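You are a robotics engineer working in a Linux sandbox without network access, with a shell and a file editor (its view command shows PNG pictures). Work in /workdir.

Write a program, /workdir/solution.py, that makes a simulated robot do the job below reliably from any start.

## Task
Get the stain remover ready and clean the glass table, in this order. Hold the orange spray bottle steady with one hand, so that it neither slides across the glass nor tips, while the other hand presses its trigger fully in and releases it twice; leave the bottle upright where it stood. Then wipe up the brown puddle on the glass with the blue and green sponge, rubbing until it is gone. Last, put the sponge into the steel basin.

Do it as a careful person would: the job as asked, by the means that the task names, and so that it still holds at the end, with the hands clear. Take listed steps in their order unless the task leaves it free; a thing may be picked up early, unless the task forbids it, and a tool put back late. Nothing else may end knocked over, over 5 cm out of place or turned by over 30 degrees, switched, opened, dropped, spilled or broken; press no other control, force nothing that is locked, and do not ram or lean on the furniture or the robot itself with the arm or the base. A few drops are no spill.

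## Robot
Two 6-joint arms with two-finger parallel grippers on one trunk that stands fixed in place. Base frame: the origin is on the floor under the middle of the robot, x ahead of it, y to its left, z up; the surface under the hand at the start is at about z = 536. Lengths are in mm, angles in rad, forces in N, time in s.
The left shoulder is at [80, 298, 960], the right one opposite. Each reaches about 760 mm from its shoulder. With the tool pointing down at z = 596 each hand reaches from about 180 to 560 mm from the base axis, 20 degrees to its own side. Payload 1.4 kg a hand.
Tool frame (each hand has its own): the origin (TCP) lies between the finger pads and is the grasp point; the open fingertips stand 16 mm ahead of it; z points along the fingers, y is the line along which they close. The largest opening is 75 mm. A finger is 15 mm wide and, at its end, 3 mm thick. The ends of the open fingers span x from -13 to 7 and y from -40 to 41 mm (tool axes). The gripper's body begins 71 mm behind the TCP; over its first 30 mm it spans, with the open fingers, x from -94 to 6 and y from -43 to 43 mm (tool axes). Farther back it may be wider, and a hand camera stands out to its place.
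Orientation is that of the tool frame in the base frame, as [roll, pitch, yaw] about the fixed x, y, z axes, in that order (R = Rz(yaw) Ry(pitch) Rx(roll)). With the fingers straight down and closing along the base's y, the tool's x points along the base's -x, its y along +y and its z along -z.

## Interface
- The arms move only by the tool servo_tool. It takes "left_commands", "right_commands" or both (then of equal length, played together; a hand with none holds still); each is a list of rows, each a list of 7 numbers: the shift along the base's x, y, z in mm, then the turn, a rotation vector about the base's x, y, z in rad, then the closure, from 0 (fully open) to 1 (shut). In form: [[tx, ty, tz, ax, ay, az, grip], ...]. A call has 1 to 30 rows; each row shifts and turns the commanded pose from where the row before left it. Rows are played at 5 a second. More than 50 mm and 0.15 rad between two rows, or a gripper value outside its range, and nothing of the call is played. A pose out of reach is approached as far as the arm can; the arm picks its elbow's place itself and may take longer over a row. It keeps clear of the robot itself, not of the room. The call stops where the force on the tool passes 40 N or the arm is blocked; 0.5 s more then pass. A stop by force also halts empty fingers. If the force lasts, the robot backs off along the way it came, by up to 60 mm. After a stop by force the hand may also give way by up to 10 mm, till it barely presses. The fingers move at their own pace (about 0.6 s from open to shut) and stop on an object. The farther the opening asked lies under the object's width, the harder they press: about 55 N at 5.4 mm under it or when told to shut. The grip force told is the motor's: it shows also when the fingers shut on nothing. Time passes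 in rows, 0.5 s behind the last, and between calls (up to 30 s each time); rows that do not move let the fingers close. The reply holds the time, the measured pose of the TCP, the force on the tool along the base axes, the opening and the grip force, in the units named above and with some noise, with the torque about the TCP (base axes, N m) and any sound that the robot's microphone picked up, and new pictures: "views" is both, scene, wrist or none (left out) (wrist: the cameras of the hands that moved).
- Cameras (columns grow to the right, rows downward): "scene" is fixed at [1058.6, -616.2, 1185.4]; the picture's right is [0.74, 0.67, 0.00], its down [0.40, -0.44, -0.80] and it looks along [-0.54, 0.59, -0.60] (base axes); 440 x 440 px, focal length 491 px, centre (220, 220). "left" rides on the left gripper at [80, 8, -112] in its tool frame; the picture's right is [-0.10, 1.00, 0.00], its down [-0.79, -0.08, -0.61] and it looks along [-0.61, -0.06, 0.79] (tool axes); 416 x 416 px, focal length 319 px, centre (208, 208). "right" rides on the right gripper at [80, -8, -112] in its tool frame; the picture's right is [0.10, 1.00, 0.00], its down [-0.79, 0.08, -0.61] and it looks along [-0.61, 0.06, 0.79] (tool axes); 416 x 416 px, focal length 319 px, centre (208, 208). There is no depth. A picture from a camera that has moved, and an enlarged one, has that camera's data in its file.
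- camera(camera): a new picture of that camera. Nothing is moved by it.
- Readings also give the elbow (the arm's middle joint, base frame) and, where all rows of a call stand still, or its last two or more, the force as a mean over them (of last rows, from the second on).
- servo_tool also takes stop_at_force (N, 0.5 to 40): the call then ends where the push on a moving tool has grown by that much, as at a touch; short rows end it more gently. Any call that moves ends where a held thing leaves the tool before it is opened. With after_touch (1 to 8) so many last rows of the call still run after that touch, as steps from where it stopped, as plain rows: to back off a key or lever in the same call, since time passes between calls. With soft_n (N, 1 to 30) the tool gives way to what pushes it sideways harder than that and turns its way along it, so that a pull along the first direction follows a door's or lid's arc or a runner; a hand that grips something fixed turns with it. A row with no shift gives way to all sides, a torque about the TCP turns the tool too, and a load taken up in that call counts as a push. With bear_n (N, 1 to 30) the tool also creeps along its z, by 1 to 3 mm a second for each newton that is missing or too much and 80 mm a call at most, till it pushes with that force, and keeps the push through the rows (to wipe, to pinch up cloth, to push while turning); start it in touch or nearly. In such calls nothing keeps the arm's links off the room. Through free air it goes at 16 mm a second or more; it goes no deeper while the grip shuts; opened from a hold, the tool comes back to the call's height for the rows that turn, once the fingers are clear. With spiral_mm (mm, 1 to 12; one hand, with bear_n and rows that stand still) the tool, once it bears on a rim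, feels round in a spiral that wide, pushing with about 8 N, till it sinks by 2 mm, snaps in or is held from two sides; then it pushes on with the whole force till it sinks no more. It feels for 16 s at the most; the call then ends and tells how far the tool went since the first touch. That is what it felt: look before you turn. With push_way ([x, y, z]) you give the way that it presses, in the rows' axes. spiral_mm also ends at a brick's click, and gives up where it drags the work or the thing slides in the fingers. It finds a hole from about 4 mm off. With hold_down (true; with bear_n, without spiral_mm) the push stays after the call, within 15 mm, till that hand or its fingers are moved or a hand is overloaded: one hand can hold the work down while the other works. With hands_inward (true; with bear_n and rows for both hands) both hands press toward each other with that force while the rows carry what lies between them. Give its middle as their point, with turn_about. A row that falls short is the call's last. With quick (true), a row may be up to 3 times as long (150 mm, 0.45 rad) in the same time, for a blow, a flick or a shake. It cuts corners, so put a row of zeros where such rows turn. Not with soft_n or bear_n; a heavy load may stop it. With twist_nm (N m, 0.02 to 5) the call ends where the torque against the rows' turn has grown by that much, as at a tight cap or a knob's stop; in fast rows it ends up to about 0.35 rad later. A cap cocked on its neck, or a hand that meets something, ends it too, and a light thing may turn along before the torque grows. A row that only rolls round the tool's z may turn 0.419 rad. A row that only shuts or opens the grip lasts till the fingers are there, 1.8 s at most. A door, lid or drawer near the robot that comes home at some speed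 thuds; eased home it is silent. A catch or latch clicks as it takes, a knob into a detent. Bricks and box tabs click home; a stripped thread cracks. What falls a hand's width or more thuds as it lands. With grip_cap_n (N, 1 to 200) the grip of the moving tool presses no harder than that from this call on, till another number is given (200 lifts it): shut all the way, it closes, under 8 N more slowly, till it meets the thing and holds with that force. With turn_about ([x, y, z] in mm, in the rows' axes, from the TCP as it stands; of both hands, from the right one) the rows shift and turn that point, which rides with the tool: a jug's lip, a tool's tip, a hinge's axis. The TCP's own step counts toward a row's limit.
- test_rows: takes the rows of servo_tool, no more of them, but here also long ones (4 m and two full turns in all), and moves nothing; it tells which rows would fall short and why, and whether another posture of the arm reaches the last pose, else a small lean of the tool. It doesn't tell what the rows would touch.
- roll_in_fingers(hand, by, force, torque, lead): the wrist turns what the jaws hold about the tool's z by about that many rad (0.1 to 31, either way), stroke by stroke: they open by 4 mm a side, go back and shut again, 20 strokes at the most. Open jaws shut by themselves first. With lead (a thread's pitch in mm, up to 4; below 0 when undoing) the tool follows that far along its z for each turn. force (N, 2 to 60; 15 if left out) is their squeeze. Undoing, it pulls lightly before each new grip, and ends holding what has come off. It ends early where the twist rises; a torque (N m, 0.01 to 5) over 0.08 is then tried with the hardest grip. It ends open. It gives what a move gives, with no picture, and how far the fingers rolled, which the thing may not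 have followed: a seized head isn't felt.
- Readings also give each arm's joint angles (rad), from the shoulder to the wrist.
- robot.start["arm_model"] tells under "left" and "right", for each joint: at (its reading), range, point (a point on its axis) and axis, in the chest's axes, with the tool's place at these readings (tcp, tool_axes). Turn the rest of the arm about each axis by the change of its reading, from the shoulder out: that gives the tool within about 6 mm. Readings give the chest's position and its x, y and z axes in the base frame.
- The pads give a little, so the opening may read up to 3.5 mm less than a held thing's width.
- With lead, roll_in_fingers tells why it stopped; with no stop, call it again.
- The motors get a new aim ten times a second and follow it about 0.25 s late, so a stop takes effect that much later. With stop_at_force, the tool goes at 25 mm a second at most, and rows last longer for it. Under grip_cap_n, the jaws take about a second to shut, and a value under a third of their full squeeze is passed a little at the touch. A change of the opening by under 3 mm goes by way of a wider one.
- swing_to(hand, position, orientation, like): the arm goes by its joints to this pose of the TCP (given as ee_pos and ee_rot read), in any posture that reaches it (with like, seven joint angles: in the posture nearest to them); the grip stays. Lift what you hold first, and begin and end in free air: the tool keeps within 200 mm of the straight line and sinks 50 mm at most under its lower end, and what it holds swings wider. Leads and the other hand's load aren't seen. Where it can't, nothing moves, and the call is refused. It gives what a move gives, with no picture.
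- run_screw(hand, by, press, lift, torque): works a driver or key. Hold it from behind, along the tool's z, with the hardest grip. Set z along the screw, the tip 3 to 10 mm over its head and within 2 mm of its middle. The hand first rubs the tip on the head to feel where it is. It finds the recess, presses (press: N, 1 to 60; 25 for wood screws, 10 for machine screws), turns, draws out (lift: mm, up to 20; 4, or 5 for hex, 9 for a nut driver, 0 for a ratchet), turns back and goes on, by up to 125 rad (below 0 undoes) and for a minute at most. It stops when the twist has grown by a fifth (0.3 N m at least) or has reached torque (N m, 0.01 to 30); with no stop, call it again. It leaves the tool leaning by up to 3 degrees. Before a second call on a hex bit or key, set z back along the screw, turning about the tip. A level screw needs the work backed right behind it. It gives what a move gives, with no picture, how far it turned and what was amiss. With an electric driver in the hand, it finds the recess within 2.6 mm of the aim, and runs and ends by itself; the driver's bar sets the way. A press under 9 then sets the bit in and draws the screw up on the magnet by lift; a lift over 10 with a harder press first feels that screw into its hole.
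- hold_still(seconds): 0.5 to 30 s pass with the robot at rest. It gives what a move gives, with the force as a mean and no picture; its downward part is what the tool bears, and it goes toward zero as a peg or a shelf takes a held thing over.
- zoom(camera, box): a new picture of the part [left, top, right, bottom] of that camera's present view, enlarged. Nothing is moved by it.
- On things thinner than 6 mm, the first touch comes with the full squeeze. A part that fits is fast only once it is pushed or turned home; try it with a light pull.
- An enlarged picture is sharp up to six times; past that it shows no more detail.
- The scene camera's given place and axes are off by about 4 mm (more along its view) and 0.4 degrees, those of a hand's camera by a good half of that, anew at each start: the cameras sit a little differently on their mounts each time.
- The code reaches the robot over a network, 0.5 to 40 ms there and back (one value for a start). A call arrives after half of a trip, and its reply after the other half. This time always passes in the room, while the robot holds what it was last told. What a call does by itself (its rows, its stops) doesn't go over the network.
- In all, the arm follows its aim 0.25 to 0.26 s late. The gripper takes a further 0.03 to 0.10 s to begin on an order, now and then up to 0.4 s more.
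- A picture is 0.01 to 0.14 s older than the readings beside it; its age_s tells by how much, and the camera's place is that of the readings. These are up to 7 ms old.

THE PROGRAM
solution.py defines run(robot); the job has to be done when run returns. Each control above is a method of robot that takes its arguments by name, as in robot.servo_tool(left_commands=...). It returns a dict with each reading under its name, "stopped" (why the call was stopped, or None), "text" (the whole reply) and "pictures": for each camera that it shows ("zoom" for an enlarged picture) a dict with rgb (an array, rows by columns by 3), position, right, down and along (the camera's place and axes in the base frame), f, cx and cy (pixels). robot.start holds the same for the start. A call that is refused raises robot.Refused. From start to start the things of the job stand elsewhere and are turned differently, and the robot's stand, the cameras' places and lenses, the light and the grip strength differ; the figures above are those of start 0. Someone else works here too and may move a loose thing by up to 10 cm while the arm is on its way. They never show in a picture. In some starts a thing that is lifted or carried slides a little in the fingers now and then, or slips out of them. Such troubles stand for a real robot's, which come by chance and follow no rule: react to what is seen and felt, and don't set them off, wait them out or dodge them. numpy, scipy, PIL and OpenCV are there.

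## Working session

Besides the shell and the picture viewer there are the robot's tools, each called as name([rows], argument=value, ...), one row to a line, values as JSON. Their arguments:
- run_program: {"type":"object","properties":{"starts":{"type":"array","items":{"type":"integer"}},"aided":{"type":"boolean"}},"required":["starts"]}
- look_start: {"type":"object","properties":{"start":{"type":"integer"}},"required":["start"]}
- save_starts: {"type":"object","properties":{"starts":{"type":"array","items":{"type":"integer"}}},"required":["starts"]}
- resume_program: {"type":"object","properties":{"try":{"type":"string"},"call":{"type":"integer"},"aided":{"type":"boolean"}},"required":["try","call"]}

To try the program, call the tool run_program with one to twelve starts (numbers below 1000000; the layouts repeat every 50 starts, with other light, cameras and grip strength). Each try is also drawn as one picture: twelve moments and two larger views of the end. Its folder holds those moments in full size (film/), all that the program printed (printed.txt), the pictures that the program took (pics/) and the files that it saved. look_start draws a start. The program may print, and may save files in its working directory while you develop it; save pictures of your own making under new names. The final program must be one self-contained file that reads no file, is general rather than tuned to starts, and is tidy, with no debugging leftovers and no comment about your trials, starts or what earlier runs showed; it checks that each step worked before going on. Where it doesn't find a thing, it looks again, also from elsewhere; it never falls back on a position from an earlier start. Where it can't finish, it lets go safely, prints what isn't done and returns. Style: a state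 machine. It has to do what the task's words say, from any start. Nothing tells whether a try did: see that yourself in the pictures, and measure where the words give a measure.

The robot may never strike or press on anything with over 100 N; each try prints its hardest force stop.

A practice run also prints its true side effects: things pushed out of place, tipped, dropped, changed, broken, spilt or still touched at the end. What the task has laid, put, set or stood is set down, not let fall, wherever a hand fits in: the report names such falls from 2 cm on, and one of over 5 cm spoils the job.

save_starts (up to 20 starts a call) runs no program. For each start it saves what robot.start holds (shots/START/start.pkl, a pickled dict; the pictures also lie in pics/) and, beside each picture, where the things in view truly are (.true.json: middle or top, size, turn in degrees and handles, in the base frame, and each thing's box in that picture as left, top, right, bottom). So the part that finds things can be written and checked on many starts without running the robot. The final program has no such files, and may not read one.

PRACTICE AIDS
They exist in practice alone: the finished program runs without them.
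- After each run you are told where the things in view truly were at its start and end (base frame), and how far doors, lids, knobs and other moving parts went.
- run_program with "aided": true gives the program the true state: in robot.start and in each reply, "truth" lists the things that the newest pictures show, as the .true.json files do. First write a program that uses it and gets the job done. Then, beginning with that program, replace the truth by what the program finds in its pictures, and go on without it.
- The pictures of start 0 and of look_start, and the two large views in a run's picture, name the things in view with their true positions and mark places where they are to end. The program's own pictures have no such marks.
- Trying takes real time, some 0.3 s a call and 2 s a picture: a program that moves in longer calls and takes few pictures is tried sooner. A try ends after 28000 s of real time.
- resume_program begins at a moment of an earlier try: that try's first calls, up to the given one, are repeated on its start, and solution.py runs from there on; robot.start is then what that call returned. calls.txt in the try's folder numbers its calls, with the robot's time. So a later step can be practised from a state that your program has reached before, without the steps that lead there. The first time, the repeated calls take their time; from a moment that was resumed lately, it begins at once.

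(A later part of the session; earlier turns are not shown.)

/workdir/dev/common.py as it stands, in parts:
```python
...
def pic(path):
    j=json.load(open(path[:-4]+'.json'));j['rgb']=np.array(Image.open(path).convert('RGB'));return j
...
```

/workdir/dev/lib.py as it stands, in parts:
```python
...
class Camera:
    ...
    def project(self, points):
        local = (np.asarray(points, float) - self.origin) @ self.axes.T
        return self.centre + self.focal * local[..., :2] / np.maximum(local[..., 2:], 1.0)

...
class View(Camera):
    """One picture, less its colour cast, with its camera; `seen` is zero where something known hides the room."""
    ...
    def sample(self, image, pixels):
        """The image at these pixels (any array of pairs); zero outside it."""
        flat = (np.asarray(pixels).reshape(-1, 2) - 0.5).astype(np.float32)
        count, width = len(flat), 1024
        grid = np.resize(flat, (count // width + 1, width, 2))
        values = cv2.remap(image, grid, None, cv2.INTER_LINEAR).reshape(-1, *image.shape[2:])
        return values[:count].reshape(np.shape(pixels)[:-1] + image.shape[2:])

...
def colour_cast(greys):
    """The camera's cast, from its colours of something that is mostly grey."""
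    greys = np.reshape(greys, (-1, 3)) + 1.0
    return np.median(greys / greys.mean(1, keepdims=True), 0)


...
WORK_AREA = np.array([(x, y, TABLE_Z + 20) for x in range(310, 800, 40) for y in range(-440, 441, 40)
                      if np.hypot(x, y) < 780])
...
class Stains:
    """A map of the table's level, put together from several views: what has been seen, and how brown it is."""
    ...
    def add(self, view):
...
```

View /workdir/runs/080_start902/film.png

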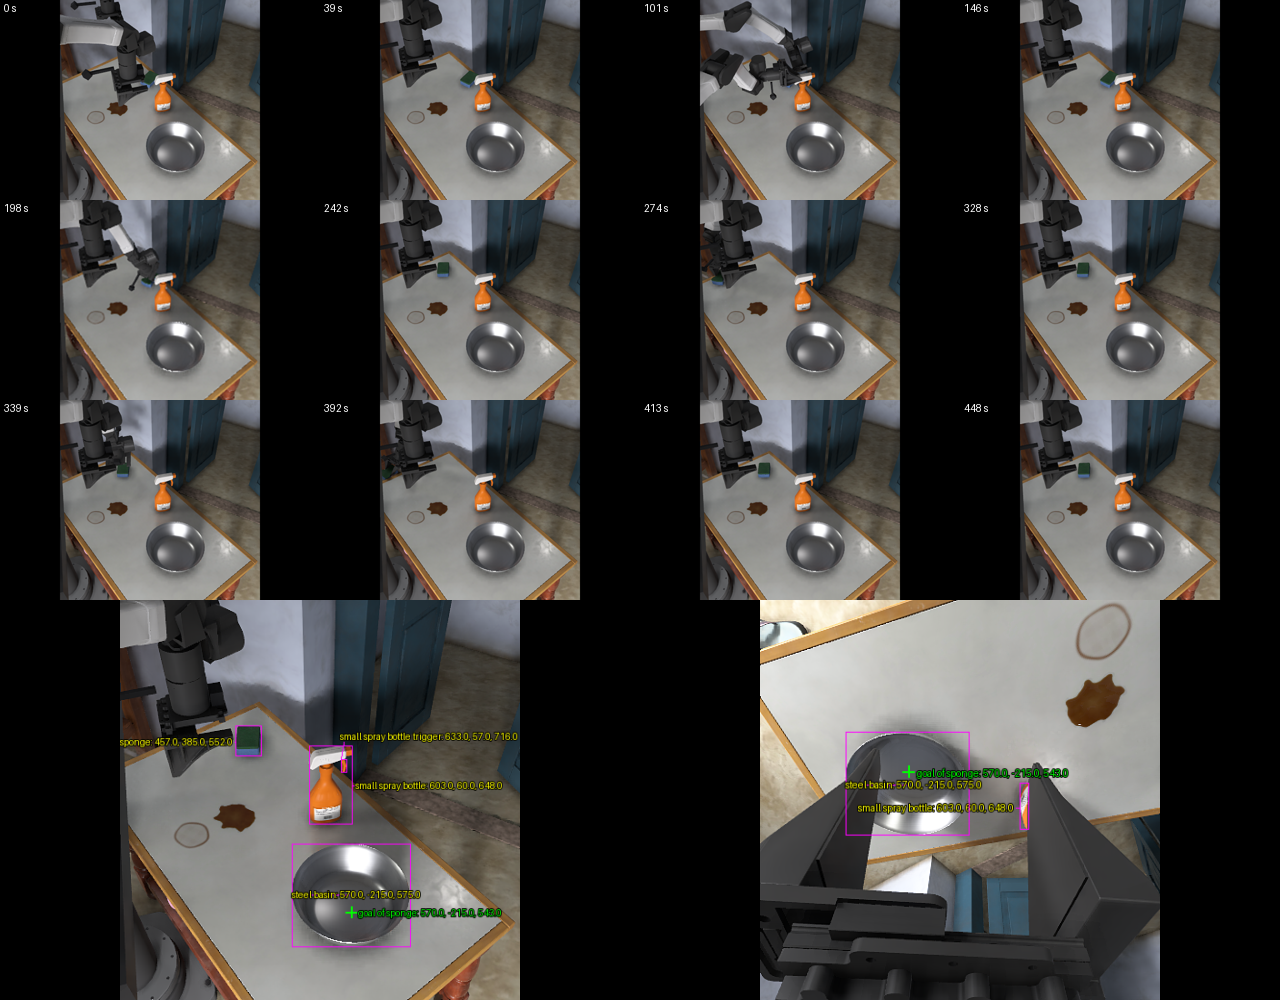

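```bash
cd /workdir; cat src/40_finding.py src/65_scout.py; ls runs/080_start902/pics | sed -n 1,200p | tr '\n' ' '
```

```text
# --------------------------------------------------------------------------- finding things

AREA = np.array([[150.0, -560.0], [900.0, 600.0]])
WORK_AREA = np.array([(x, y, TABLE_Z + 20) for x in range(310, 800, 40) for y in range(-440, 441, 40)
                      if np.hypot(x, y) < 780])


def level_grid(height, step):
    """Points over the whole area, as rows along y and columns along x."""
    xs, ys = np.meshgrid(*(np.arange(low, high, step) for low, high in AREA.T))
    return np.dstack([xs, ys, np.full(xs.shape, height)])


def peaks(scores, points, count, apart):
    """The best points that lie at least so far apart, with their scores."""
    scores, points = scores.ravel().copy(), points.reshape(-1, 3)
    for _ in range(count):
        best = scores.argmax()
        yield points[best], float(scores[best])
        scores[np.linalg.norm(points - points[best], axis=1) < apart] = -np.inf


def likely_spots(shape, view):
    """Places on the table where a patch of the shape's tint and size stands out."""
    grid = level_grid(TABLE_Z, 8.0)
    sideways = np.cross(grid - view.origin, UP)
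    sideways /= np.linalg.norm(sideways, axis=2, keepdims=True) + 1e-9

    def tint(marks):
        points = np.stack([grid + side * sideways + height * UP for side, height in marks])
        return view.sample(view.tints[shape.tint] * view.seen, view.project(points)).mean(0)

    inside = [(side * near, height) for near, _, height in shape.girths for side in (-1, 0, 1)]
    outside = [(side * far, height) for _, far, height in shape.girths for side in (-1, 1)]
    return [spot for spot, score in peaks(tint(inside) - tint(outside), grid, 3, 70) if score > 0.25]


def fit_on_table(shape, view, spot):
    """The shape as it best stands near the spot, and how well it fits there."""
    def stood(place, yaw):
        return standing(*view.on_level(apply(place, shape.middle), TABLE_Z + shape.middle[2])[:2], yaw)

    def rank(place, score):
        return score + 0.05 * parts_found(shape, view, place)

    reach = 35 * view.focal / view.depth(spot)
    guesses = [stood(slide_onto(shape, view, standing(*spot[:2], yaw), reach), yaw)
               for yaw in np.arange(0, shape.period, np.pi / 8)]
    guesses.sort(key=lambda guess: -rank(guess, cover(shape, view, guess)))
    spread = np.array([12, 12, 4, 0.005, 0.005, 0.3] if view.fixed else [12, 12, 11, 0.07, 0.07, 0.3])
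    fits = [fit_shape(shape, view, guess, spread, (14, 10, 7, 5, 4, 3)) for guess in guesses[:len(guesses) // 3 + 1]]
    place, score = max(fits, key=lambda fit: rank(*fit))
    return Thing(shape, stood(place, heading(place)) if view.fixed else levelled(place, view.origin)), score


def find_rim(view):
    """The basin, and how well its rim shows. Edges that also run outside the rim count less: they are straight."""
    step = 2.0
    grid = level_grid(TABLE_Z + BASIN_HEIGHT, step)
    image = np.log(view.sample(view.colour.mean(2), view.project(grid)) + 12)
    seen = cv2.erode(view.shows(grid).astype(np.float32), disc(2))
    slope = (cv2.Sobel(image, cv2.CV_32F, 1, 0) + 1j * cv2.Sobel(image, cv2.CV_32F, 0, 1)) / 8
    edges = seen * slope ** 2 / (np.abs(slope) ** 2 + 0.02 ** 2)
    span = np.arange(-156, 157, step)
    offsets = span[None, :] + 1j * span[:, None]

    def band(radius, width):
        weights = np.exp(-0.5 * ((np.abs(offsets) - radius) / width) ** 2)
        return weights / weights.sum()

    def summed(values, weights):
        return cv2.filter2D(values.astype(np.float32), -1, weights.astype(np.float32), borderType=cv2.BORDER_CONSTANT)

    rim = band(BASIN_RADIUS, 1.5)
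    radial = (rim - 0.5 * band(BASIN_RADIUS + 17, 6)) * np.exp(2j * np.angle(offsets))
    scores = (summed(edges.real, radial.real) + summed(edges.imag, radial.imag)) / np.maximum(summed(seen, rim), 0.65)
    middle, score = next(peaks(scores, grid, 1, 0))
    return Thing(BASIN, standing(*middle[:2], 0)), score


def shows_sponge_in(basin, view):
    """Whether a good part of the sponge shows within the basin's rim."""
    inside = np.zeros(view.seen.shape, np.uint8)
    view.paint(inside, apply(basin.place, ring(BASIN_HEIGHT, BASIN_RADIUS - 12, BASIN_RADIUS - 12)), 1)
    pixel = view.depth(basin.place[:3, 3]) / view.focal
    return ((view.tints["blue-green"] > 0.8) * view.seen * inside).sum() * pixel ** 2 > 1200


class Stains:
    """A map of the table's level, put together from several views: what has been seen, and how brown it is."""

    CELL, FAINT, STRONG = 2.0, 0.2, 0.36
    GRID = level_grid(TABLE_Z, CELL)

    def __init__(self):
        self.seen = np.zeros(self.GRID.shape[:2], bool)
        self.tone = np.zeros(self.seen.shape)

    def add(self, view):
        rays = self.GRID - view.origin
        seen = self.widened(view.shows(self.GRID) & (-rays[..., 2] > 0.4 * np.linalg.norm(rays, axis=2)), -2)
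        red, _, blue = cv2.split(view.sample(view.colour, view.project(self.GRID)))
        tone = cv2.GaussianBlur(np.log((red + 8) / (blue + 8)), (0, 0), 0.7)
        glass = seen & (np.abs(tone) < 0.25)
        if glass.any():
            fresh = seen & ~self.widened(self.seen, -6)
            self.tone[fresh] = np.maximum(self.tone, tone - np.median(tone[glass]))[fresh]
            self.seen |= seen

    def widened(self, cells, by):
        change = cv2.dilate if by > 0 else cv2.erode
        return change(cells.astype(np.uint8), disc(abs(by) / self.CELL)) > 0

    def patches(self, cells, least_area):
        count, labels, stats, _ = cv2.connectedComponentsWithStats(cells.astype(np.uint8))
        return [labels == k for k in range(1, count) if stats[k, cv2.CC_STAT_AREA] * self.CELL ** 2 >= least_area]

    def puddle(self):
        """The thickest compact brown patch with clean glass around it (or None), and whether it is a whole puddle."""
        def thickness(patch):
            return cv2.distanceTransform(patch.astype(np.uint8), cv2.DIST_L2, 3).max() * self.CELL

        def stands_alone(patch):
            around = self.tone[self.widened(patch, 24) & ~self.widened(patch, 8) & self.seen]
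            return np.ptp(self.GRID[patch], axis=0).max() < 180 and (around > 0.15).sum() < 0.15 * around.size

        def is_whole(patch):
            return thickness(patch) > 25 and self.seen[self.widened(patch, 4) & ~patch].mean() > 0.85

        filled = self.widened(self.widened(self.tone > self.STRONG, 4), -4)
        patch = max(filter(stands_alone, self.patches(filled, 200)), key=thickness, default=None)
        return patch, patch is not None and is_whole(patch)

    def remains(self, region):
        """The points of the clearly brown patches that lie mostly in the region."""
        patches = [patch for patch in self.patches((self.tone > self.FAINT) & self.widened(region, 70), 8)
                   if region[patch].mean() > 0.6 and self.tone[patch].max() > self.STRONG]
        return self.GRID[np.any([np.zeros_like(region), *patches], axis=0)]


# --------------------------------------------------------------------------- keeping track of the things

class Scout:
    """Finds the things with the scene camera or, where that fails, with a hand's, and keeps their places."""

    UNKNOWN = np.array([[450.0, 0.0, TABLE_Z + 235 - 5000, 5000.0]])
    LOOKOUTS = 5

    def __init__(self, rig):
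        self.rig = rig
        self.bottle = self.basin = self.sponge = None
        self.parking = {hand: self.parking_for(hand.arm) for hand in rig.hands}

    def parking_for(self, arm):
        """The tool pose above the things at which the arm hides the least from the scene camera."""
        points = np.vstack([WORK_AREA, WORK_AREA[np.abs(WORK_AREA[:, 1]) < 220] + 180 * UP])

        def merit(tool):
            q, room = arm.solve(tool)
            balls = arm.balls(q)
            is_free = room > 0.1 and clearances(balls, self.UNKNOWN).min() > 20
            return is_free, round(unblocked(self.rig.camera.origin, points, balls).mean(), 2)

        spots = itertools.product((330, 380, 280), (330, 430, 230, 130), (900, 1000))
        return max((pointing_down((x, y * arm.side, z)) for x, y, z in spots), key=merit)

    def things(self, but=None):
        return [thing for thing in (self.bottle, self.basin, self.sponge) if thing and thing is not but]

    def obstacles(self, but=None):
        """Balls over the things; till bottle and basin are found, one that covers all that may stand there."""
        return np.vstack([thing.balls for thing in self.things(but)]) if self.bottle and self.basin else self.UNKNOWN

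    def park(self, hand):
        if distance(hand.reported, self.parking[hand]) > 30:
            hand.rest()
            hand.travel(hand.truly(self.parking[hand]), self.obstacles())

    def without(self, things, view):
        for thing in filter(None, things):
            view.hide(thing.place, thing.shape.solids, 6 / max(view.depth(thing.middle), 100))
        return view

    def lookouts(self, points):
        """Hands and tool poses above the things, with scores for how many of the points their cameras show."""
        points = points[::len(points) // 80 + 1]
        screens = [thing.balls for thing in self.things()]
        for hand, x, y, yaw, tilt in itertools.product(self.rig.hands, range(240, 561, 80), range(-400, 401, 80),
                                                       (-0.7, 0, 0.7), (-0.3, 0, 0.3)):
            azimuth = np.arctan2(y - hand.arm.root[1], x - hand.arm.root[0])
            tool = pointing_down((x, y, TABLE_Z + 300), azimuth + yaw) @ pose(turn(tilt * Y))
            if hand.room(tool) > 0.1 and not any(distance(tool, old) < 100 for old in hand.tried[-2:]):
                balls = np.vstack([hand.arm.balls(hand.arm.solve(tool)[0]), self.rig.other(hand).balls()])
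                hand.camera.place = hand.eye_at(tool)
                score = hand.camera.would_show(points, np.vstack([balls, *screens])).mean()
                if self.bottle:
                    score *= 1 + hand.camera.would_show(self.bottle.balls[:, :3], balls).mean() ** 4
                yield hand, tool, score - 0.03 * (abs(yaw) + abs(tilt))

    def look_over(self, points):
        """A hand's view of these points. Where the bottle shows in it, that tells how the camera truly lies."""
        lookouts = sorted(self.lookouts(points), key=last, reverse=True)
        hand = lookouts[0][0]
        tools = [tool for owner, tool, _ in lookouts if owner is hand]
        hand.tried.append(hand.travel_to_first(tools, self.obstacles()))
        view = hand.look()
        if self.bottle:
            with contextlib.suppress(Setback):
                hand.correct(hand.recognise(BOTTLE, self.bottle.place, view), self.bottle.place)
                view.place = hand.eye_at(hand.tool)
        self.park(hand)
        return view

    def search(self, name, sight, screens):
        """What `sight` finds in the scene view, or else in hand views of the parts that were not seen yet."""
        unseen = WORK_AREA
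        for attempt in range(1 + self.LOOKOUTS):
            view = self.without(screens, self.look_over(unseen) if attempt else self.rig.look())
            thing = sight(view)
            if thing:
                return thing
            unseen = unseen[~view.shows(unseen)]
            unseen = unseen if len(unseen) > 2 else WORK_AREA
        raise Setback(f"the {name} is not to be seen")

    def sight(self, shapes, view, screens):
        """The thing of one of these shapes that the view shows, or None."""
        fits = [(None, 0.68)]
        for spot in likely_spots(shapes[0], view):
            close = view
            if view.fixed:
                close = self.without(screens, self.rig.look(spot + shapes[0].middle, 70 + shapes[0].size.max() / 2))
            fits += [fit_on_table(shape, close, spot) for shape in shapes]
            if max(map(last, fits)) > 0.8:
                break
        return max(fits, key=last)[0]

    def sight_bottle(self, view):
        return self.sight([BOTTLE], view, [])

    def sight_sponge(self, view):
        return self.sight(SPONGES, view, [self.bottle])

    def sight_basin(self, view):
        """The basin that the view shows, or None. Far from its last place it has to show more plainly."""
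        basin, score = find_rim(view)
        if view.fixed:
            basin, score = find_rim(self.without([self.bottle], self.rig.look(basin.middle, 190)))
        is_far = self.basin is not None and distance(basin.place, self.basin.place) > 130
        return basin if score > (0.6 if is_far else 0.47) else None

    def sight_again(self, thing):
        screens = [] if thing is self.bottle else [self.bottle]
        return self.sight([thing.shape], self.without(screens, self.rig.look()), screens)

    def find_bottle(self):
        self.bottle = self.search("bottle", self.sight_bottle, [])

    def find_basin(self):
        self.basin = self.search("basin", self.sight_basin, [self.bottle])

    def find_sponge(self):
        self.sponge = self.search("sponge", self.sight_sponge, [self.bottle])

    def glance(self):
        """Follows bottle and basin, as far as the scene camera sees them, in case someone has moved them."""
        view = self.rig.look()
        self.bottle = self.sight_bottle(view) or self.bottle
        self.basin = self.sight_basin(self.without([self.bottle], view)) or self.basin

    def find_puddle(self):
        """The table's cells around the puddle, and its points."""
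        stains = Stains()
        stains.add(self.without(self.things(), self.rig.look()))
        patch, whole = stains.puddle()
        if patch is not None:
            closer = Stains()
            closer.add(self.without(self.things(), self.rig.look(Stains.GRID[patch].mean(0), 170)))
            stains = closer if closer.puddle()[1] else stains
        for _ in range(self.LOOKOUTS):
            patch, whole = stains.puddle()
            if whole:
                break
            near = np.linalg.norm(Stains.GRID - self.bottle.place[:3, 3], axis=2) < 330
            wanted = ~stains.seen & (near if patch is None else stains.widened(patch, 90))
            stains.add(self.without(self.things(), self.look_over(Stains.GRID[wanted if wanted.any() else near])))
        patch, whole = stains.puddle()
        if patch is None:
            raise Setback("the puddle is not to be seen")
        region = stains.widened(patch, 14)
        return region, stains.remains(region)

    def find_remains(self, region):
        """The points of the region that are still brown."""
        stains = Stains()
        stains.add(self.without(self.things(), self.rig.look(Stains.GRID[region].mean(0), 170)))
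        covered = np.any([cdist(Stains.GRID[region], thing.balls[:, :3]).min(1) < 45 for thing in self.things()], 0)
        for _ in range(2):
            unseen = ~stains.seen[region] & ~covered
            if unseen.mean() > 0.01:
                stains.add(self.without(self.things(), self.look_over(Stains.GRID[region][unseen])))
        return stains.remains(region)

    def sponge_is_in_basin(self):
        return (shows_sponge_in(self.basin, self.rig.look(self.basin.middle, 190)) or
                shows_sponge_in(self.basin, self.look_over(apply(self.basin.place, ring(30, 50, 50)))))


000_left.json 000_left.png 000_right.json 000_right.png 000_scene.json 000_scene.png 007_scene.json 007_scene.png 008_zoom.json 008_zoom.png 009_scene.json 009_scene.png 010_zoom.json 010_zoom.png 011_scene.json 011_scene.png 012_zoom.json 012_zoom.png 013_zoom.json 013_zoom.png 014_zoom.json 014_zoom.png 018_scene.json 018_scene.png 019_zoom.json 019_zoom.png 020_left.json 020_left.png 023_scene.json 023_scene.png 024_zoom.json 024_zoom.png 025_right.json 025_right.png 033_right.json 033_right.png 034_scene.json 034_scene.png 035_zoom.json 035_zoom.png 036_zoom.json 036_zoom.png 047_scene.json 047_scene.png 048_zoom.json 048_zoom.png 049_scene.json 049_scene.png 050_zoom.json 050_zoom.png 051_scene.json 051_scene.png 052_zoom.json 052_zoom.png 053_zoom.json 053_zoom.png 054_zoom.json 054_zoom.png 058_scene.json 058_scene.png 059_zoom.json 059_zoom.png 060_left.json 060_left.png 064_scene.json 064_scene.png 065_zoom.json 065_zoom.png 066_right.json 066_right.png 070_right.json 070_right.png 072_right.json 072_right.png 075_right.json 075_right.png 081_right.json 081_right.png 086_left.json 086_left.png 090_left.json 090_left.png 095_left.json 095_left.png 097_left.json 097_left.png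 101_left.json 101_left.png 110_left.json 110_left.png 115_left.json 115_left.png 119_scene.json 119_scene.png 123_scene.json 123_scene.png 124_left.json 124_left.png 131_left.json 131_left.png 135_scene.json 135_scene.png 138_scene.json 138_scene.png 155_scene.json 155_scene.png 156_zoom.json 156_zoom.png 157_scene.json 157_scene.png 158_zoom.json 158_zoom.png 161_scene.json 161_scene.png 162_zoom.json 162_zoom.png 163_zoom.json 163_zoom.png 164_zoom.json 164_zoom.png 165_left.json 165_left.png 170_left.json 170_left.png 171_scene.json 171_scene.png 172_zoom.json 172_zoom.png 173_zoom.json 173_zoom.png 181_scene.json 181_scene.png 182_zoom.json 182_zoom.png 183_scene.json 183_scene.png 184_zoom.json 184_zoom.png 185_scene.json 185_scene.png 186_zoom.json 186_zoom.png 187_zoom.json 187_zoom.png 188_zoom.json 188_zoom.png 191_scene.json 191_scene.png 192_zoom.json 192_zoom.png 193_zoom.json 193_zoom.png 194_zoom.json 194_zoom.png 195_left.json 195_left.png 198_left.json 198_left.png 200_left.json 200_left.png 202_left.json 202_left.png 207_scene.json 207_scene.png 208_zoom.json 208_zoom.png 209_zoom.json 209_zoom.png 216_scene.json 216_scene.png 217_zoom.json 217_zoom.png 218_zoom.json 218_zoom.png 222_left.json 222_left.png 232_scene.json 232_scene.png 233_zoom.json 233_zoom.png 234_scene.json 234_scene.png 235_zoom.json 235_zoom.png 236_scene.json 236_scene.png 237_zoom.json 237_zoom.png 238_zoom.json 238_zoom.png 239_zoom.json 239_zoom.png 242_scene.json 242_scene.png 243_zoom.json 243_zoom.png 244_zoom.json 244_zoom.png 245_zoom.json 245_zoom.png 
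```

```bash
cd /workdir; sed -n 1,215p src/30_vision.py
```

```text
# --------------------------------------------------------------------------- pictures

class Camera:
    """A pinhole camera; its place has the picture's right, its down and the line of sight as axes."""

    def __init__(self, picture):
        axes = np.array([picture["right"], picture["down"], picture["along"]], float).T
        self.place = pose(axes, picture["position"])
        self.focal = picture["f"]
        self.centre = np.array([picture["cx"], picture["cy"]], float)
        self.size = np.array(np.shape(picture["rgb"])[1::-1])

    @property
    def origin(self):
        return self.place[:3, 3]

    @property
    def axes(self):
        return self.place[:3, :3].T

    def depth(self, points):
        return (np.asarray(points, float) - self.origin) @ self.axes[2]

    def project(self, points):
        local = (np.asarray(points, float) - self.origin) @ self.axes.T
        return self.centre + self.focal * local[..., :2] / np.maximum(local[..., 2:], 1.0)

    def ray(self, pixel):
        return np.append((pixel - self.centre) / self.focal, 1.0) @ self.axes

    def on_level(self, point, height):
        """Where the line of sight through this point meets the height."""
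        ray = point - self.origin
        return self.origin + ray * (height - self.origin[2]) / ray[2]

    def would_show(self, points, balls):
        pixels = self.project(points)
        return ((pixels > 12) & (pixels < self.size - 12)).all(1) & unblocked(self.origin, points, balls)


class View(Camera):
    """One picture, less its colour cast, with its camera; `seen` is zero where something known hides the room."""

    def __init__(self, picture, cast=1.0, fixed=False):
        super().__init__(picture)
        self.fixed = fixed
        raw = cv2.GaussianBlur(np.asarray(picture["rgb"], np.float32), (0, 0), 0.8)
        overexposed = ramp(raw.max(2, keepdims=True), 190, 245)
        self.colour = raw / np.float32(cast) ** (1 - overexposed)
        self.seen = np.ones(self.colour.shape[:2], np.float32)
        red, green, blue = cv2.split(self.colour)
        self.tints = {
            "orange": ramp(excess(red, green), 0.10, 0.22),
            "blue-green": ramp(excess(np.maximum(green, blue), red), 0.09, 0.20),
            "dark": 4 * ramp(-np.log(red + green + blue + 30), -7.0, -3.4),
        }

    def shows(self, points):
        return (self.sample(self.seen, self.project(points)) > 0.99) & (self.depth(points) > 20)

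    def sample(self, image, pixels):
        """The image at these pixels (any array of pairs); zero outside it."""
        flat = (np.asarray(pixels).reshape(-1, 2) - 0.5).astype(np.float32)
        count, width = len(flat), 1024
        grid = np.resize(flat, (count // width + 1, width, 2))
        values = cv2.remap(image, grid, None, cv2.INTER_LINEAR).reshape(-1, *image.shape[2:])
        return values[:count].reshape(np.shape(pixels)[:-1] + image.shape[2:])

    def hull(self, points):
        pixels = self.project(points)
        index = cv2.convexHull(pixels.astype(np.float32), returnPoints=False)[:, 0]
        return index, pixels[index]

    def paint(self, canvas, points, value):
        """Fills the points' hull on a canvas of the picture's size, or one with an even border round that."""
        border = (len(canvas) - len(self.seen)) / 2
        corners = np.clip(self.hull(points)[1] + border - 0.5, -20000, 20000)
        cv2.fillConvexPoly(canvas, np.round(corners * 16).astype(np.int32), value, cv2.LINE_8, 4)

    def hide(self, place, solids, margin):
        """Marks what these convex solids cover, and a margin (rad) around it, as not seen."""
        hidden = np.zeros(self.seen.shape, np.uint8)
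        for corners in solids:
            if self.depth(apply(place, corners)).min() > 5:
                self.paint(hidden, apply(place, corners), 1)
        self.seen[grown(hidden, margin * self.focal) > 0] = 0

    def hide_balls(self, balls):
        for *centre, radius in balls:
            depth = self.depth(centre)
            if depth > radius + 5:
                pixel = np.round(self.project(centre)).astype(int)
                cv2.circle(self.seen, tuple(map(int, pixel)), int(self.focal * (radius + 4) / depth), 0, -1)


def grown(mask, radius):
    return cv2.dilate(mask, disc(radius))


def disc(radius):
    return cv2.getStructuringElement(cv2.MORPH_ELLIPSE, (2 * int(radius) + 1,) * 2)


def colour_cast(greys):
    """The camera's cast, from its colours of something that is mostly grey."""
    greys = np.reshape(greys, (-1, 3)) + 1.0
    return np.median(greys / greys.mean(1, keepdims=True), 0)


def excess(first, second):
    return (first - second) / (first + second + 12)


def ramp(values, low, high):
    return np.clip((values - low) / (high - low), 0, 1).astype(np.float32)


def hand_solids(opening):
    """Convex pieces of the fingers and the palm, in the tool frame."""
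    levels = [(16, -5, 0, 3), (-20, -35, 2, 8), (-40, -55, 3, 17), (-58, -94, 4, 27), (-72, -94, 4, 27)]
    solids = [np.array([(x, s * (opening / 2 + y), z) for z, far, inner, outer in pair
                        for x in (far, 7) for y in (inner, outer)], float)
              for pair in itertools.pairwise(levels) for s in (-1, 1)]
    return solids + [np.array(list(itertools.product((-94, 7), (-66, 66), (-64, -92))), float)]


# --------------------------------------------------------------------------- shapes and their fit

REACHES = (20, 14, 10, 7, 5, 4, 3, 3)


def ring(z, a, b, power=2.0, count=32):
    steps = np.linspace(0, 2 * np.pi, count, endpoint=False)
    cos, sin = np.cos(steps), np.sin(steps)
    return np.column_stack([a * np.sign(cos) * np.abs(cos) ** (2 / power),
                            b * np.sign(sin) * np.abs(sin) ** (2 / power), np.full(count, float(z))])


def tube(radius, low, high):
    return np.vstack([ring(low, radius, radius, count=24), ring(high, radius, radius, count=24)])


def slab(profile, half_width):
    return np.array([(x, y, z) for x, z in profile for y in (-half_width, half_width)], float)


def rounded_slab(profile, half_width, radius):
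    profile = np.array(profile, float)
    edges = np.roll(profile, -1, 0) - profile
    after = np.column_stack([-edges[:, 1], edges[:, 0]]) / np.linalg.norm(edges, axis=1)[:, None]
    after *= np.sign((profile.mean(0) - profile[0]) @ after[0])
    before = np.roll(after, 1, 0)
    inward = (after + before) / (1 + (after * before).sum(1))[:, None]
    return np.vstack([slab(profile + a * radius * inward, half_width - b * radius)
                      for a, b in ((0, 1), (0.3, 0.3), (1, 0))])


@dataclass
class Shape:
    """A thing as convex parts (tinted or not, corners), standing on its origin.

    `girths` are (half width surely inside, half width surely outside, height) and `period` is the turn after
    which it looks the same. The first `lower` parts lie behind the untinted ones when it is seen from above.
    """

    parts: list
    tint: str
    middle: tuple
    balls: np.ndarray = None
    girths: tuple = ()
    period: float = 2 * np.pi
    lower: int = 0

    @property
    def solids(self):
        return [corners for _, corners in self.parts]

    @property
    def size(self):
        return np.ptp(np.vstack(self.solids), axis=0)


def bottle_shape():
    """The spray bottle, with its nozzle toward +x."""
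    body = np.vstack([ring(0, 39, 24.4, 2.6), ring(3.5, 40.8, 25.9, 2.6), ring(74, 40.8, 25.9, 2.6),
                      ring(83.5, 39.5, 23, 2.7), ring(126.5, 17.5, 16.6, 2.3), ring(136.3, 13.5, 13.5)])
    orange = [body, tube(13.5, 135, 163), tube(16.4, 161.7, 179.5), tube(11.2, 179, 195),
              slab([(44, 206), (57.5, 206), (57.5, 220.6), (44, 220.6)], 7.4),
              slab([(30, 202), (39.4, 202), (46.6, 174.5), (39.7, 174.5)], 6.1),
              slab([(38.5, 155), (43.6, 155), (46.6, 174.5), (39.7, 174.5)], 6.1)]
    crown = [(-19.7, 188.7), (-32, 213.1), (-23.7, 220.1)]
    head = [rounded_slab(crown + [(43.5, 223.7), (43.5, 202.4), (14.2, 192.8)], 12, 2.6),
            rounded_slab([(-19.7, 188.7), (-33.8, 178.4), (-40.1, 183.6)] + crown[1:], 12, 2.6)]
    balls = [(x, 0, z, 29) for x in (-15, 15) for z in (18, 45, 72)]
    balls += [(0, 0, 102, 29), (0, 0, 135, 17), (0, 0, 168, 18), (42, 0, 165, 11), (38, 0, 190, 12),
              (-30, 0, 192, 16), (-18, 0, 208, 18), (5, 0, 208, 19), (28, 0, 211, 18), (48, 0, 213, 13)]
    return Shape([(True, part) for part in orange] + [(False, part) for part in head],
                 "orange", (0, 0, 150), np.array(balls, float),
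                 girths=((18, 55, 10), (18, 55, 50), (16, 52, 80), (12, 45, 100), (8, 36, 120), (6, 30, 145)), lower=3)


def block(length, width, height):
    """The sponge, lying on a face of this length and width."""
    corner = np.linspace(0, np.pi / 2, 5)
    solid = np.array([(a * (length / 2 - 7 + radius * np.cos(t)), b * (width / 2 - 7 + radius * np.sin(t)), z)
                      for z, radius in ((0, 6), (2, 7), (height - 2, 7), (height, 6))
                      for a in (-1, 1) for b in (-1, 1) for t in corner])
    balls = list(itertools.product(*(np.linspace(15 - size / 2, size / 2 - 15, round(size / 30)) + shift
                                     for size, shift in ((length, 0), (width, 0), (height, height / 2))), [19]))
    return Shape([(True, solid)], "blue-green", (0, 0, height / 2), np.array(balls, float),
                 girths=tuple((width / 3, 66, z) for z in (0, height / 2, height)), period=np.pi)


def fingers_shape(opening):
    """The ends of both fingers, in the tool frame."""
```

```bash
cd /workdir/dev; cat ../src/[0-9]* > lib.py; cat u.py | head -40; cat > t_pud.py <<'E'
from common import *
R='/workdir/runs/080_start902/pics/'
p0=pic(R+'000_scene.png');cam=View(p0);cast=colour_cast(cam.sample(cam.colour,cam.project(WORK_AREA)))
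ims=[]
for n in('157_scene','158_zoom'):
    p=pic(R+n+'.png');v=View(p,cast,True);s=Stains();s.add(v)
    t=np.clip(s.tone*255,0,255).astype(np.uint8);im=np.dstack([t,t,np.where(s.seen,t,90)]).astype(np.uint8)
    im[s.tone>s.STRONG,1]//=2
    ims+=[cv2.resize(p['rgb'],(580,580)),im[::-1]]
Image.fromarray(np.hstack(ims)).save('/workdir/a.png')
E
python3 t_pud.py; cd ..; grep -h "stains [1-9]" runs/07[5-9]*/log.txt | awk '{print $2,$3,$4,$5}' | sort -n | tr '\n' ';'
```

```text
import numpy as np,pickle,cv2
from PIL import Image
from scipy.spatial.transform import Rotation as Rot
def proj(p,X):
    d=np.asarray(X,float)-p['position']; z=d@p['along']
    return np.stack([p['cx']+p['f']*(d@p['right'])/z,p['cy']+p['f']*(d@p['down'])/z],-1)
def mont(ims,cols,size=None,path='/workdir/a.png'):
    ims=[np.asarray(i) for i in ims]
    if size: ims=[cv2.resize(i,(size,size),interpolation=cv2.INTER_AREA) for i in ims]
    h=max(i.shape[0] for i in ims);w=max(i.shape[1] for i in ims)
    rows=(len(ims)+cols-1)//cols
    M=np.zeros((rows*h,cols*w,3),np.uint8)
    for k,i in enumerate(ims): M[k//cols*h:k//cols*h+i.shape[0],k%cols*w:k%cols*w+i.shape[1]]=i
    Image.fromarray(M).save(path)
def gam(im,g=0.5): return (255*(im/255.)**g).astype(np.uint8)
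6128 [375.7 125.1 536.;6156 [372.2 115.3 536.;6448 [409.9 152. 536.;6532 [382.9 127.5 536.;6572 [422.3 95.9 536.;6576 [422.3 95.9 536.;6612 [370.6 118.2 536.;6620 [412.8 157. 536.;6624 [379.1 115.4 536.;6648 [364.7 127.7 536.;6676 [419.7 159.2 536.;6704 [420. 141.6 536.;6736 [413.9 87.7 536.;6740 [413.9 149.9 536.;6748 [369.9 124.2 536.;6772 [363.1 123.1 536.;6780 [394.3 153.9 536.;6796 [372.1 116.7 536.;6800 [414.5 153. 536.;6804 [368.9 121.3 536.;6808 [404.1 152.8 536.;6812 [408.3 160.2 536.;6812 [412. 80.2 536.;6820 [408.3 160.3 536.;6824 [405.9 83.4 536.;6836 [386. 192.9 536.;6836 [410.9 79.7 536.;6836 [446.5 117.8 536.;6848 [376.1 121.1 536.;6852 [371.7 124.1 536.;6880 [371.6 129.7 536.;6908 [403.8 90.5 536.;6912 [366.1 129. 536.;6916 [402.5 161.2 536.;6928 [375.2 118.8 536.;6932 [395.7 163.9 536.;6940 [413.9 82.6 536.;6944 [400.3 78.9 536.;6956 [392.2 158.4 536.;6956 [392.3 158.5 536.;6956 [395.2 79.7 536.;6992 [370.4 121.9 536.;7004 [356.8 119.5 536.;7036 [415.9 94.8 536.;7804 [363.3 128.1 536.;
```

View /workdir/a.png

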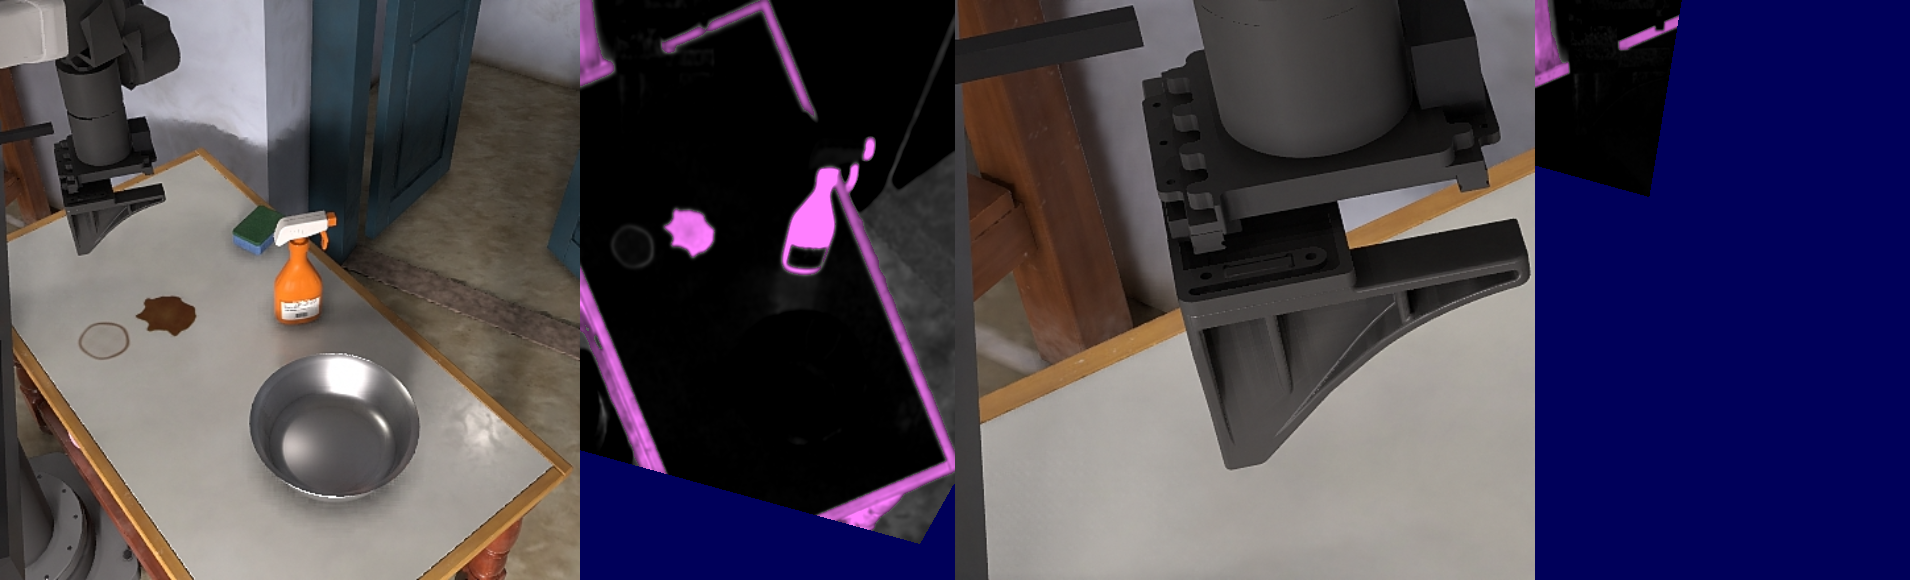

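```bash
cd /workdir; awk '/^\[260\]/,/^\[291\]/' runs/080_start902/log.txt | cut -c1-200; grep -n "^2[67][0-9] \|^28[0-9] " runs/080_start902/calls.txt | tr '\n' ';'; ls runs/080_start902/pics | grep png | sed -n '100,150p' | tr '\n' ' '; echo; grep -h "fit blue-green" runs/0[6-8]*/log.txt | awk '{print $5, int($NF*20)/20}' | sort | uniq -c
```

```text
[260] t=226 survey
     [262] fit orange 224 scene [594.   77.1] 0.88
     [263] rim [ 570. -204.] 0.69
     [264] rim [ 568. -206.] 0.64
     [266] fit blue-green 32 scene [858.3 568.2] 0.43
     [266] fit blue-green 62 scene [802.3 546. ] 0.41
     [267] fit blue-green 32 scene [733.4 374.2] 0.49
     [267] fit blue-green 62 scene [738.9 340.6] 0.44
     [268] fit blue-green 32 scene [786.4 545.4] 0.44
     [268] fit blue-green 62 scene [800.7 540.1] 0.41
     lookout for 41 points
     [271] see right orange [0.86, 0.86] c0.81 d[ -0.4  -2.1 -10.7] r[-1.5  1.3 -0.9] rel[-197.3  -19.4  303.7] sh[  5.9  13.4 -11.8] tw[-4.1  1.2 -0.2]
     [274] fit blue-green 32 hand [715.1 511.5] 0.49
     [274] fit blue-green 62 hand [711.2 503.1] 0.53
     [274] fit blue-green 32 hand [724. 525.] 0.48
     [274] fit blue-green 62 hand [712.6 506.8] 0.54
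     [274] fit blue-green 32 hand [654.9 426.7] 0.56
     [274] fit blue-green 62 hand [639.  395.1] 0.59
     lookout for 19 points
     [277] see left orange [0.85, 0.85] c0.87 d[ 2.9 -3.2  5.1] r[-1.1 -1.  -0.8] rel[-274.3  -22.8  298.2] sh[-1.4 22.8 -1.5] tw[ 1.  -1.   2.1]
     [280] fit blue-green 32 hand [821.4 136.5] 0.79
     [280] fit blue-green 62 hand [822.7  98.1] 0.82
    bottle [594.   77.1] err[-0.7 16.4] 0d basin [ 568. -206.] err[-2.  9.] 0d sponge [822.7  98.1] err[ 369.7 -292.9] -83d B[603.0, 60.0, 648.0] 175.0 0
[280] t=242 pick
    left 74.7 0.0 shift[-2.  19.5 -1.9] twist[ 2.1 -0.   2.8]
Setback while picking up the sponge: no hand reaches the sponge
     [282] fit orange 224 scene [594.1  77.1] 0.88
     [282] rim [ 570. -204.] 0.69
     [283] rim [ 568. -206.] 0.64
[283] t=242 survey
     [285] fit orange 224 scene [594.   77.1] 0.88
     [286] rim [ 570. -204.] 0.69
     [287] rim [ 568. -206.] 0.64
     [289] fit blue-green 32 scene [790.9 559.6] 0.44
     [289] fit blue-green 62 scene [799.5 535.9] 0.41
     [290] fit blue-green 32 scene [732.8 372.3] 0.49
     [290] fit blue-green 62 scene [739.1 340.9] 0.44
     [291] fit blue-green 32 scene [451.3 413.8] 0.91
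     [291] fit blue-green 62 scene [447.1 383.5] 0.51
    bottle [594.   77.1] err[-0.7 16.4] 0d basin [ 568. -206.] err[-2.  9.] 0d sponge [451.3 413.8] err[-1.7 22.8] -0d B[603.0, 60.0, 648.0] 175.0 0
[291] t=242 pick
260:260 225.5 s servo_tool;261:261 225.5 s camera;262:262 225.5 s zoom;263:263 226.0 s camera;264:264 226.1 s zoom;265:265 226.2 s camera;266:266 226.2 s zoom;267:267 226.6 s zoom;268:268 227.0 s zoom;269:269 228.0 s test_rows;270:270 230.5 s servo_tool;271:271 230.6 s camera;272:272 231.4 s swing_to;273:273 231.4 s test_rows;274:274 234.0 s servo_tool;275:275 235.3 s test_rows;276:276 238.2 s servo_tool;277:277 238.2 s camera;278:278 239.1 s swing_to;279:279 239.1 s test_rows;280:280 242.1 s servo_tool;281:281 242.4 s camera;282:282 242.5 s zoom;283:283 242.9 s zoom;284:284 243.0 s camera;285:285 243.1 s zoom;286:286 243.5 s camera;287:287 243.6 s zoom;288:288 243.7 s camera;289:289 243.7 s zoom;245_zoom.png 246_left.png 249_left.png 251_left.png 253_left.png 258_scene.png 259_zoom.png 260_zoom.png 265_scene.png 266_zoom.png 267_zoom.png 283_scene.png 284_zoom.png 285_scene.png 286_zoom.png 287_scene.png 288_zoom.png 289_zoom.png 290_zoom.png 293_right.png 300_left.png 304_scene.png 305_zoom.png 306_zoom.png 307_scene.png 308_zoom.png 309_scene.png 310_zoom.png 311_scene.png 312_zoom.png 313_zoom.png 314_zoom.png 317_scene.png 318_zoom.png 319_zoom.png 320_zoom.png 321_left.png 324_left.png 326_left.png 328_left.png 332_scene.png 333_zoom.png 334_zoom.png 341_scene.png 342_zoom.png 343_zoom.png 347_left.png 357_scene.png 358_zoom.png 359_scene.png 360_zoom.png 
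      4 hand 0.45
     10 hand 0.5
      9 hand 0.55
      8 hand 0.6
      3 hand 0.65
      3 hand 0.7
      1 hand 0.75
      4 hand 0.8
      6 hand 0.85
     12 hand 0.9
      6 hand 0.95
      3 scene 0.25
     29 scene 0.3
     49 scene 0.35
    141 scene 0.4
    152 scene 0.45
     87 scene 0.5
     89 scene 0.55
     35 scene 0.6
     26 scene 0.65
     16 scene 0.7
     13 scene 0.75
     15 scene 0.8
     14 scene 0.85
     53 scene 0.9
    367 scene 0.95
```

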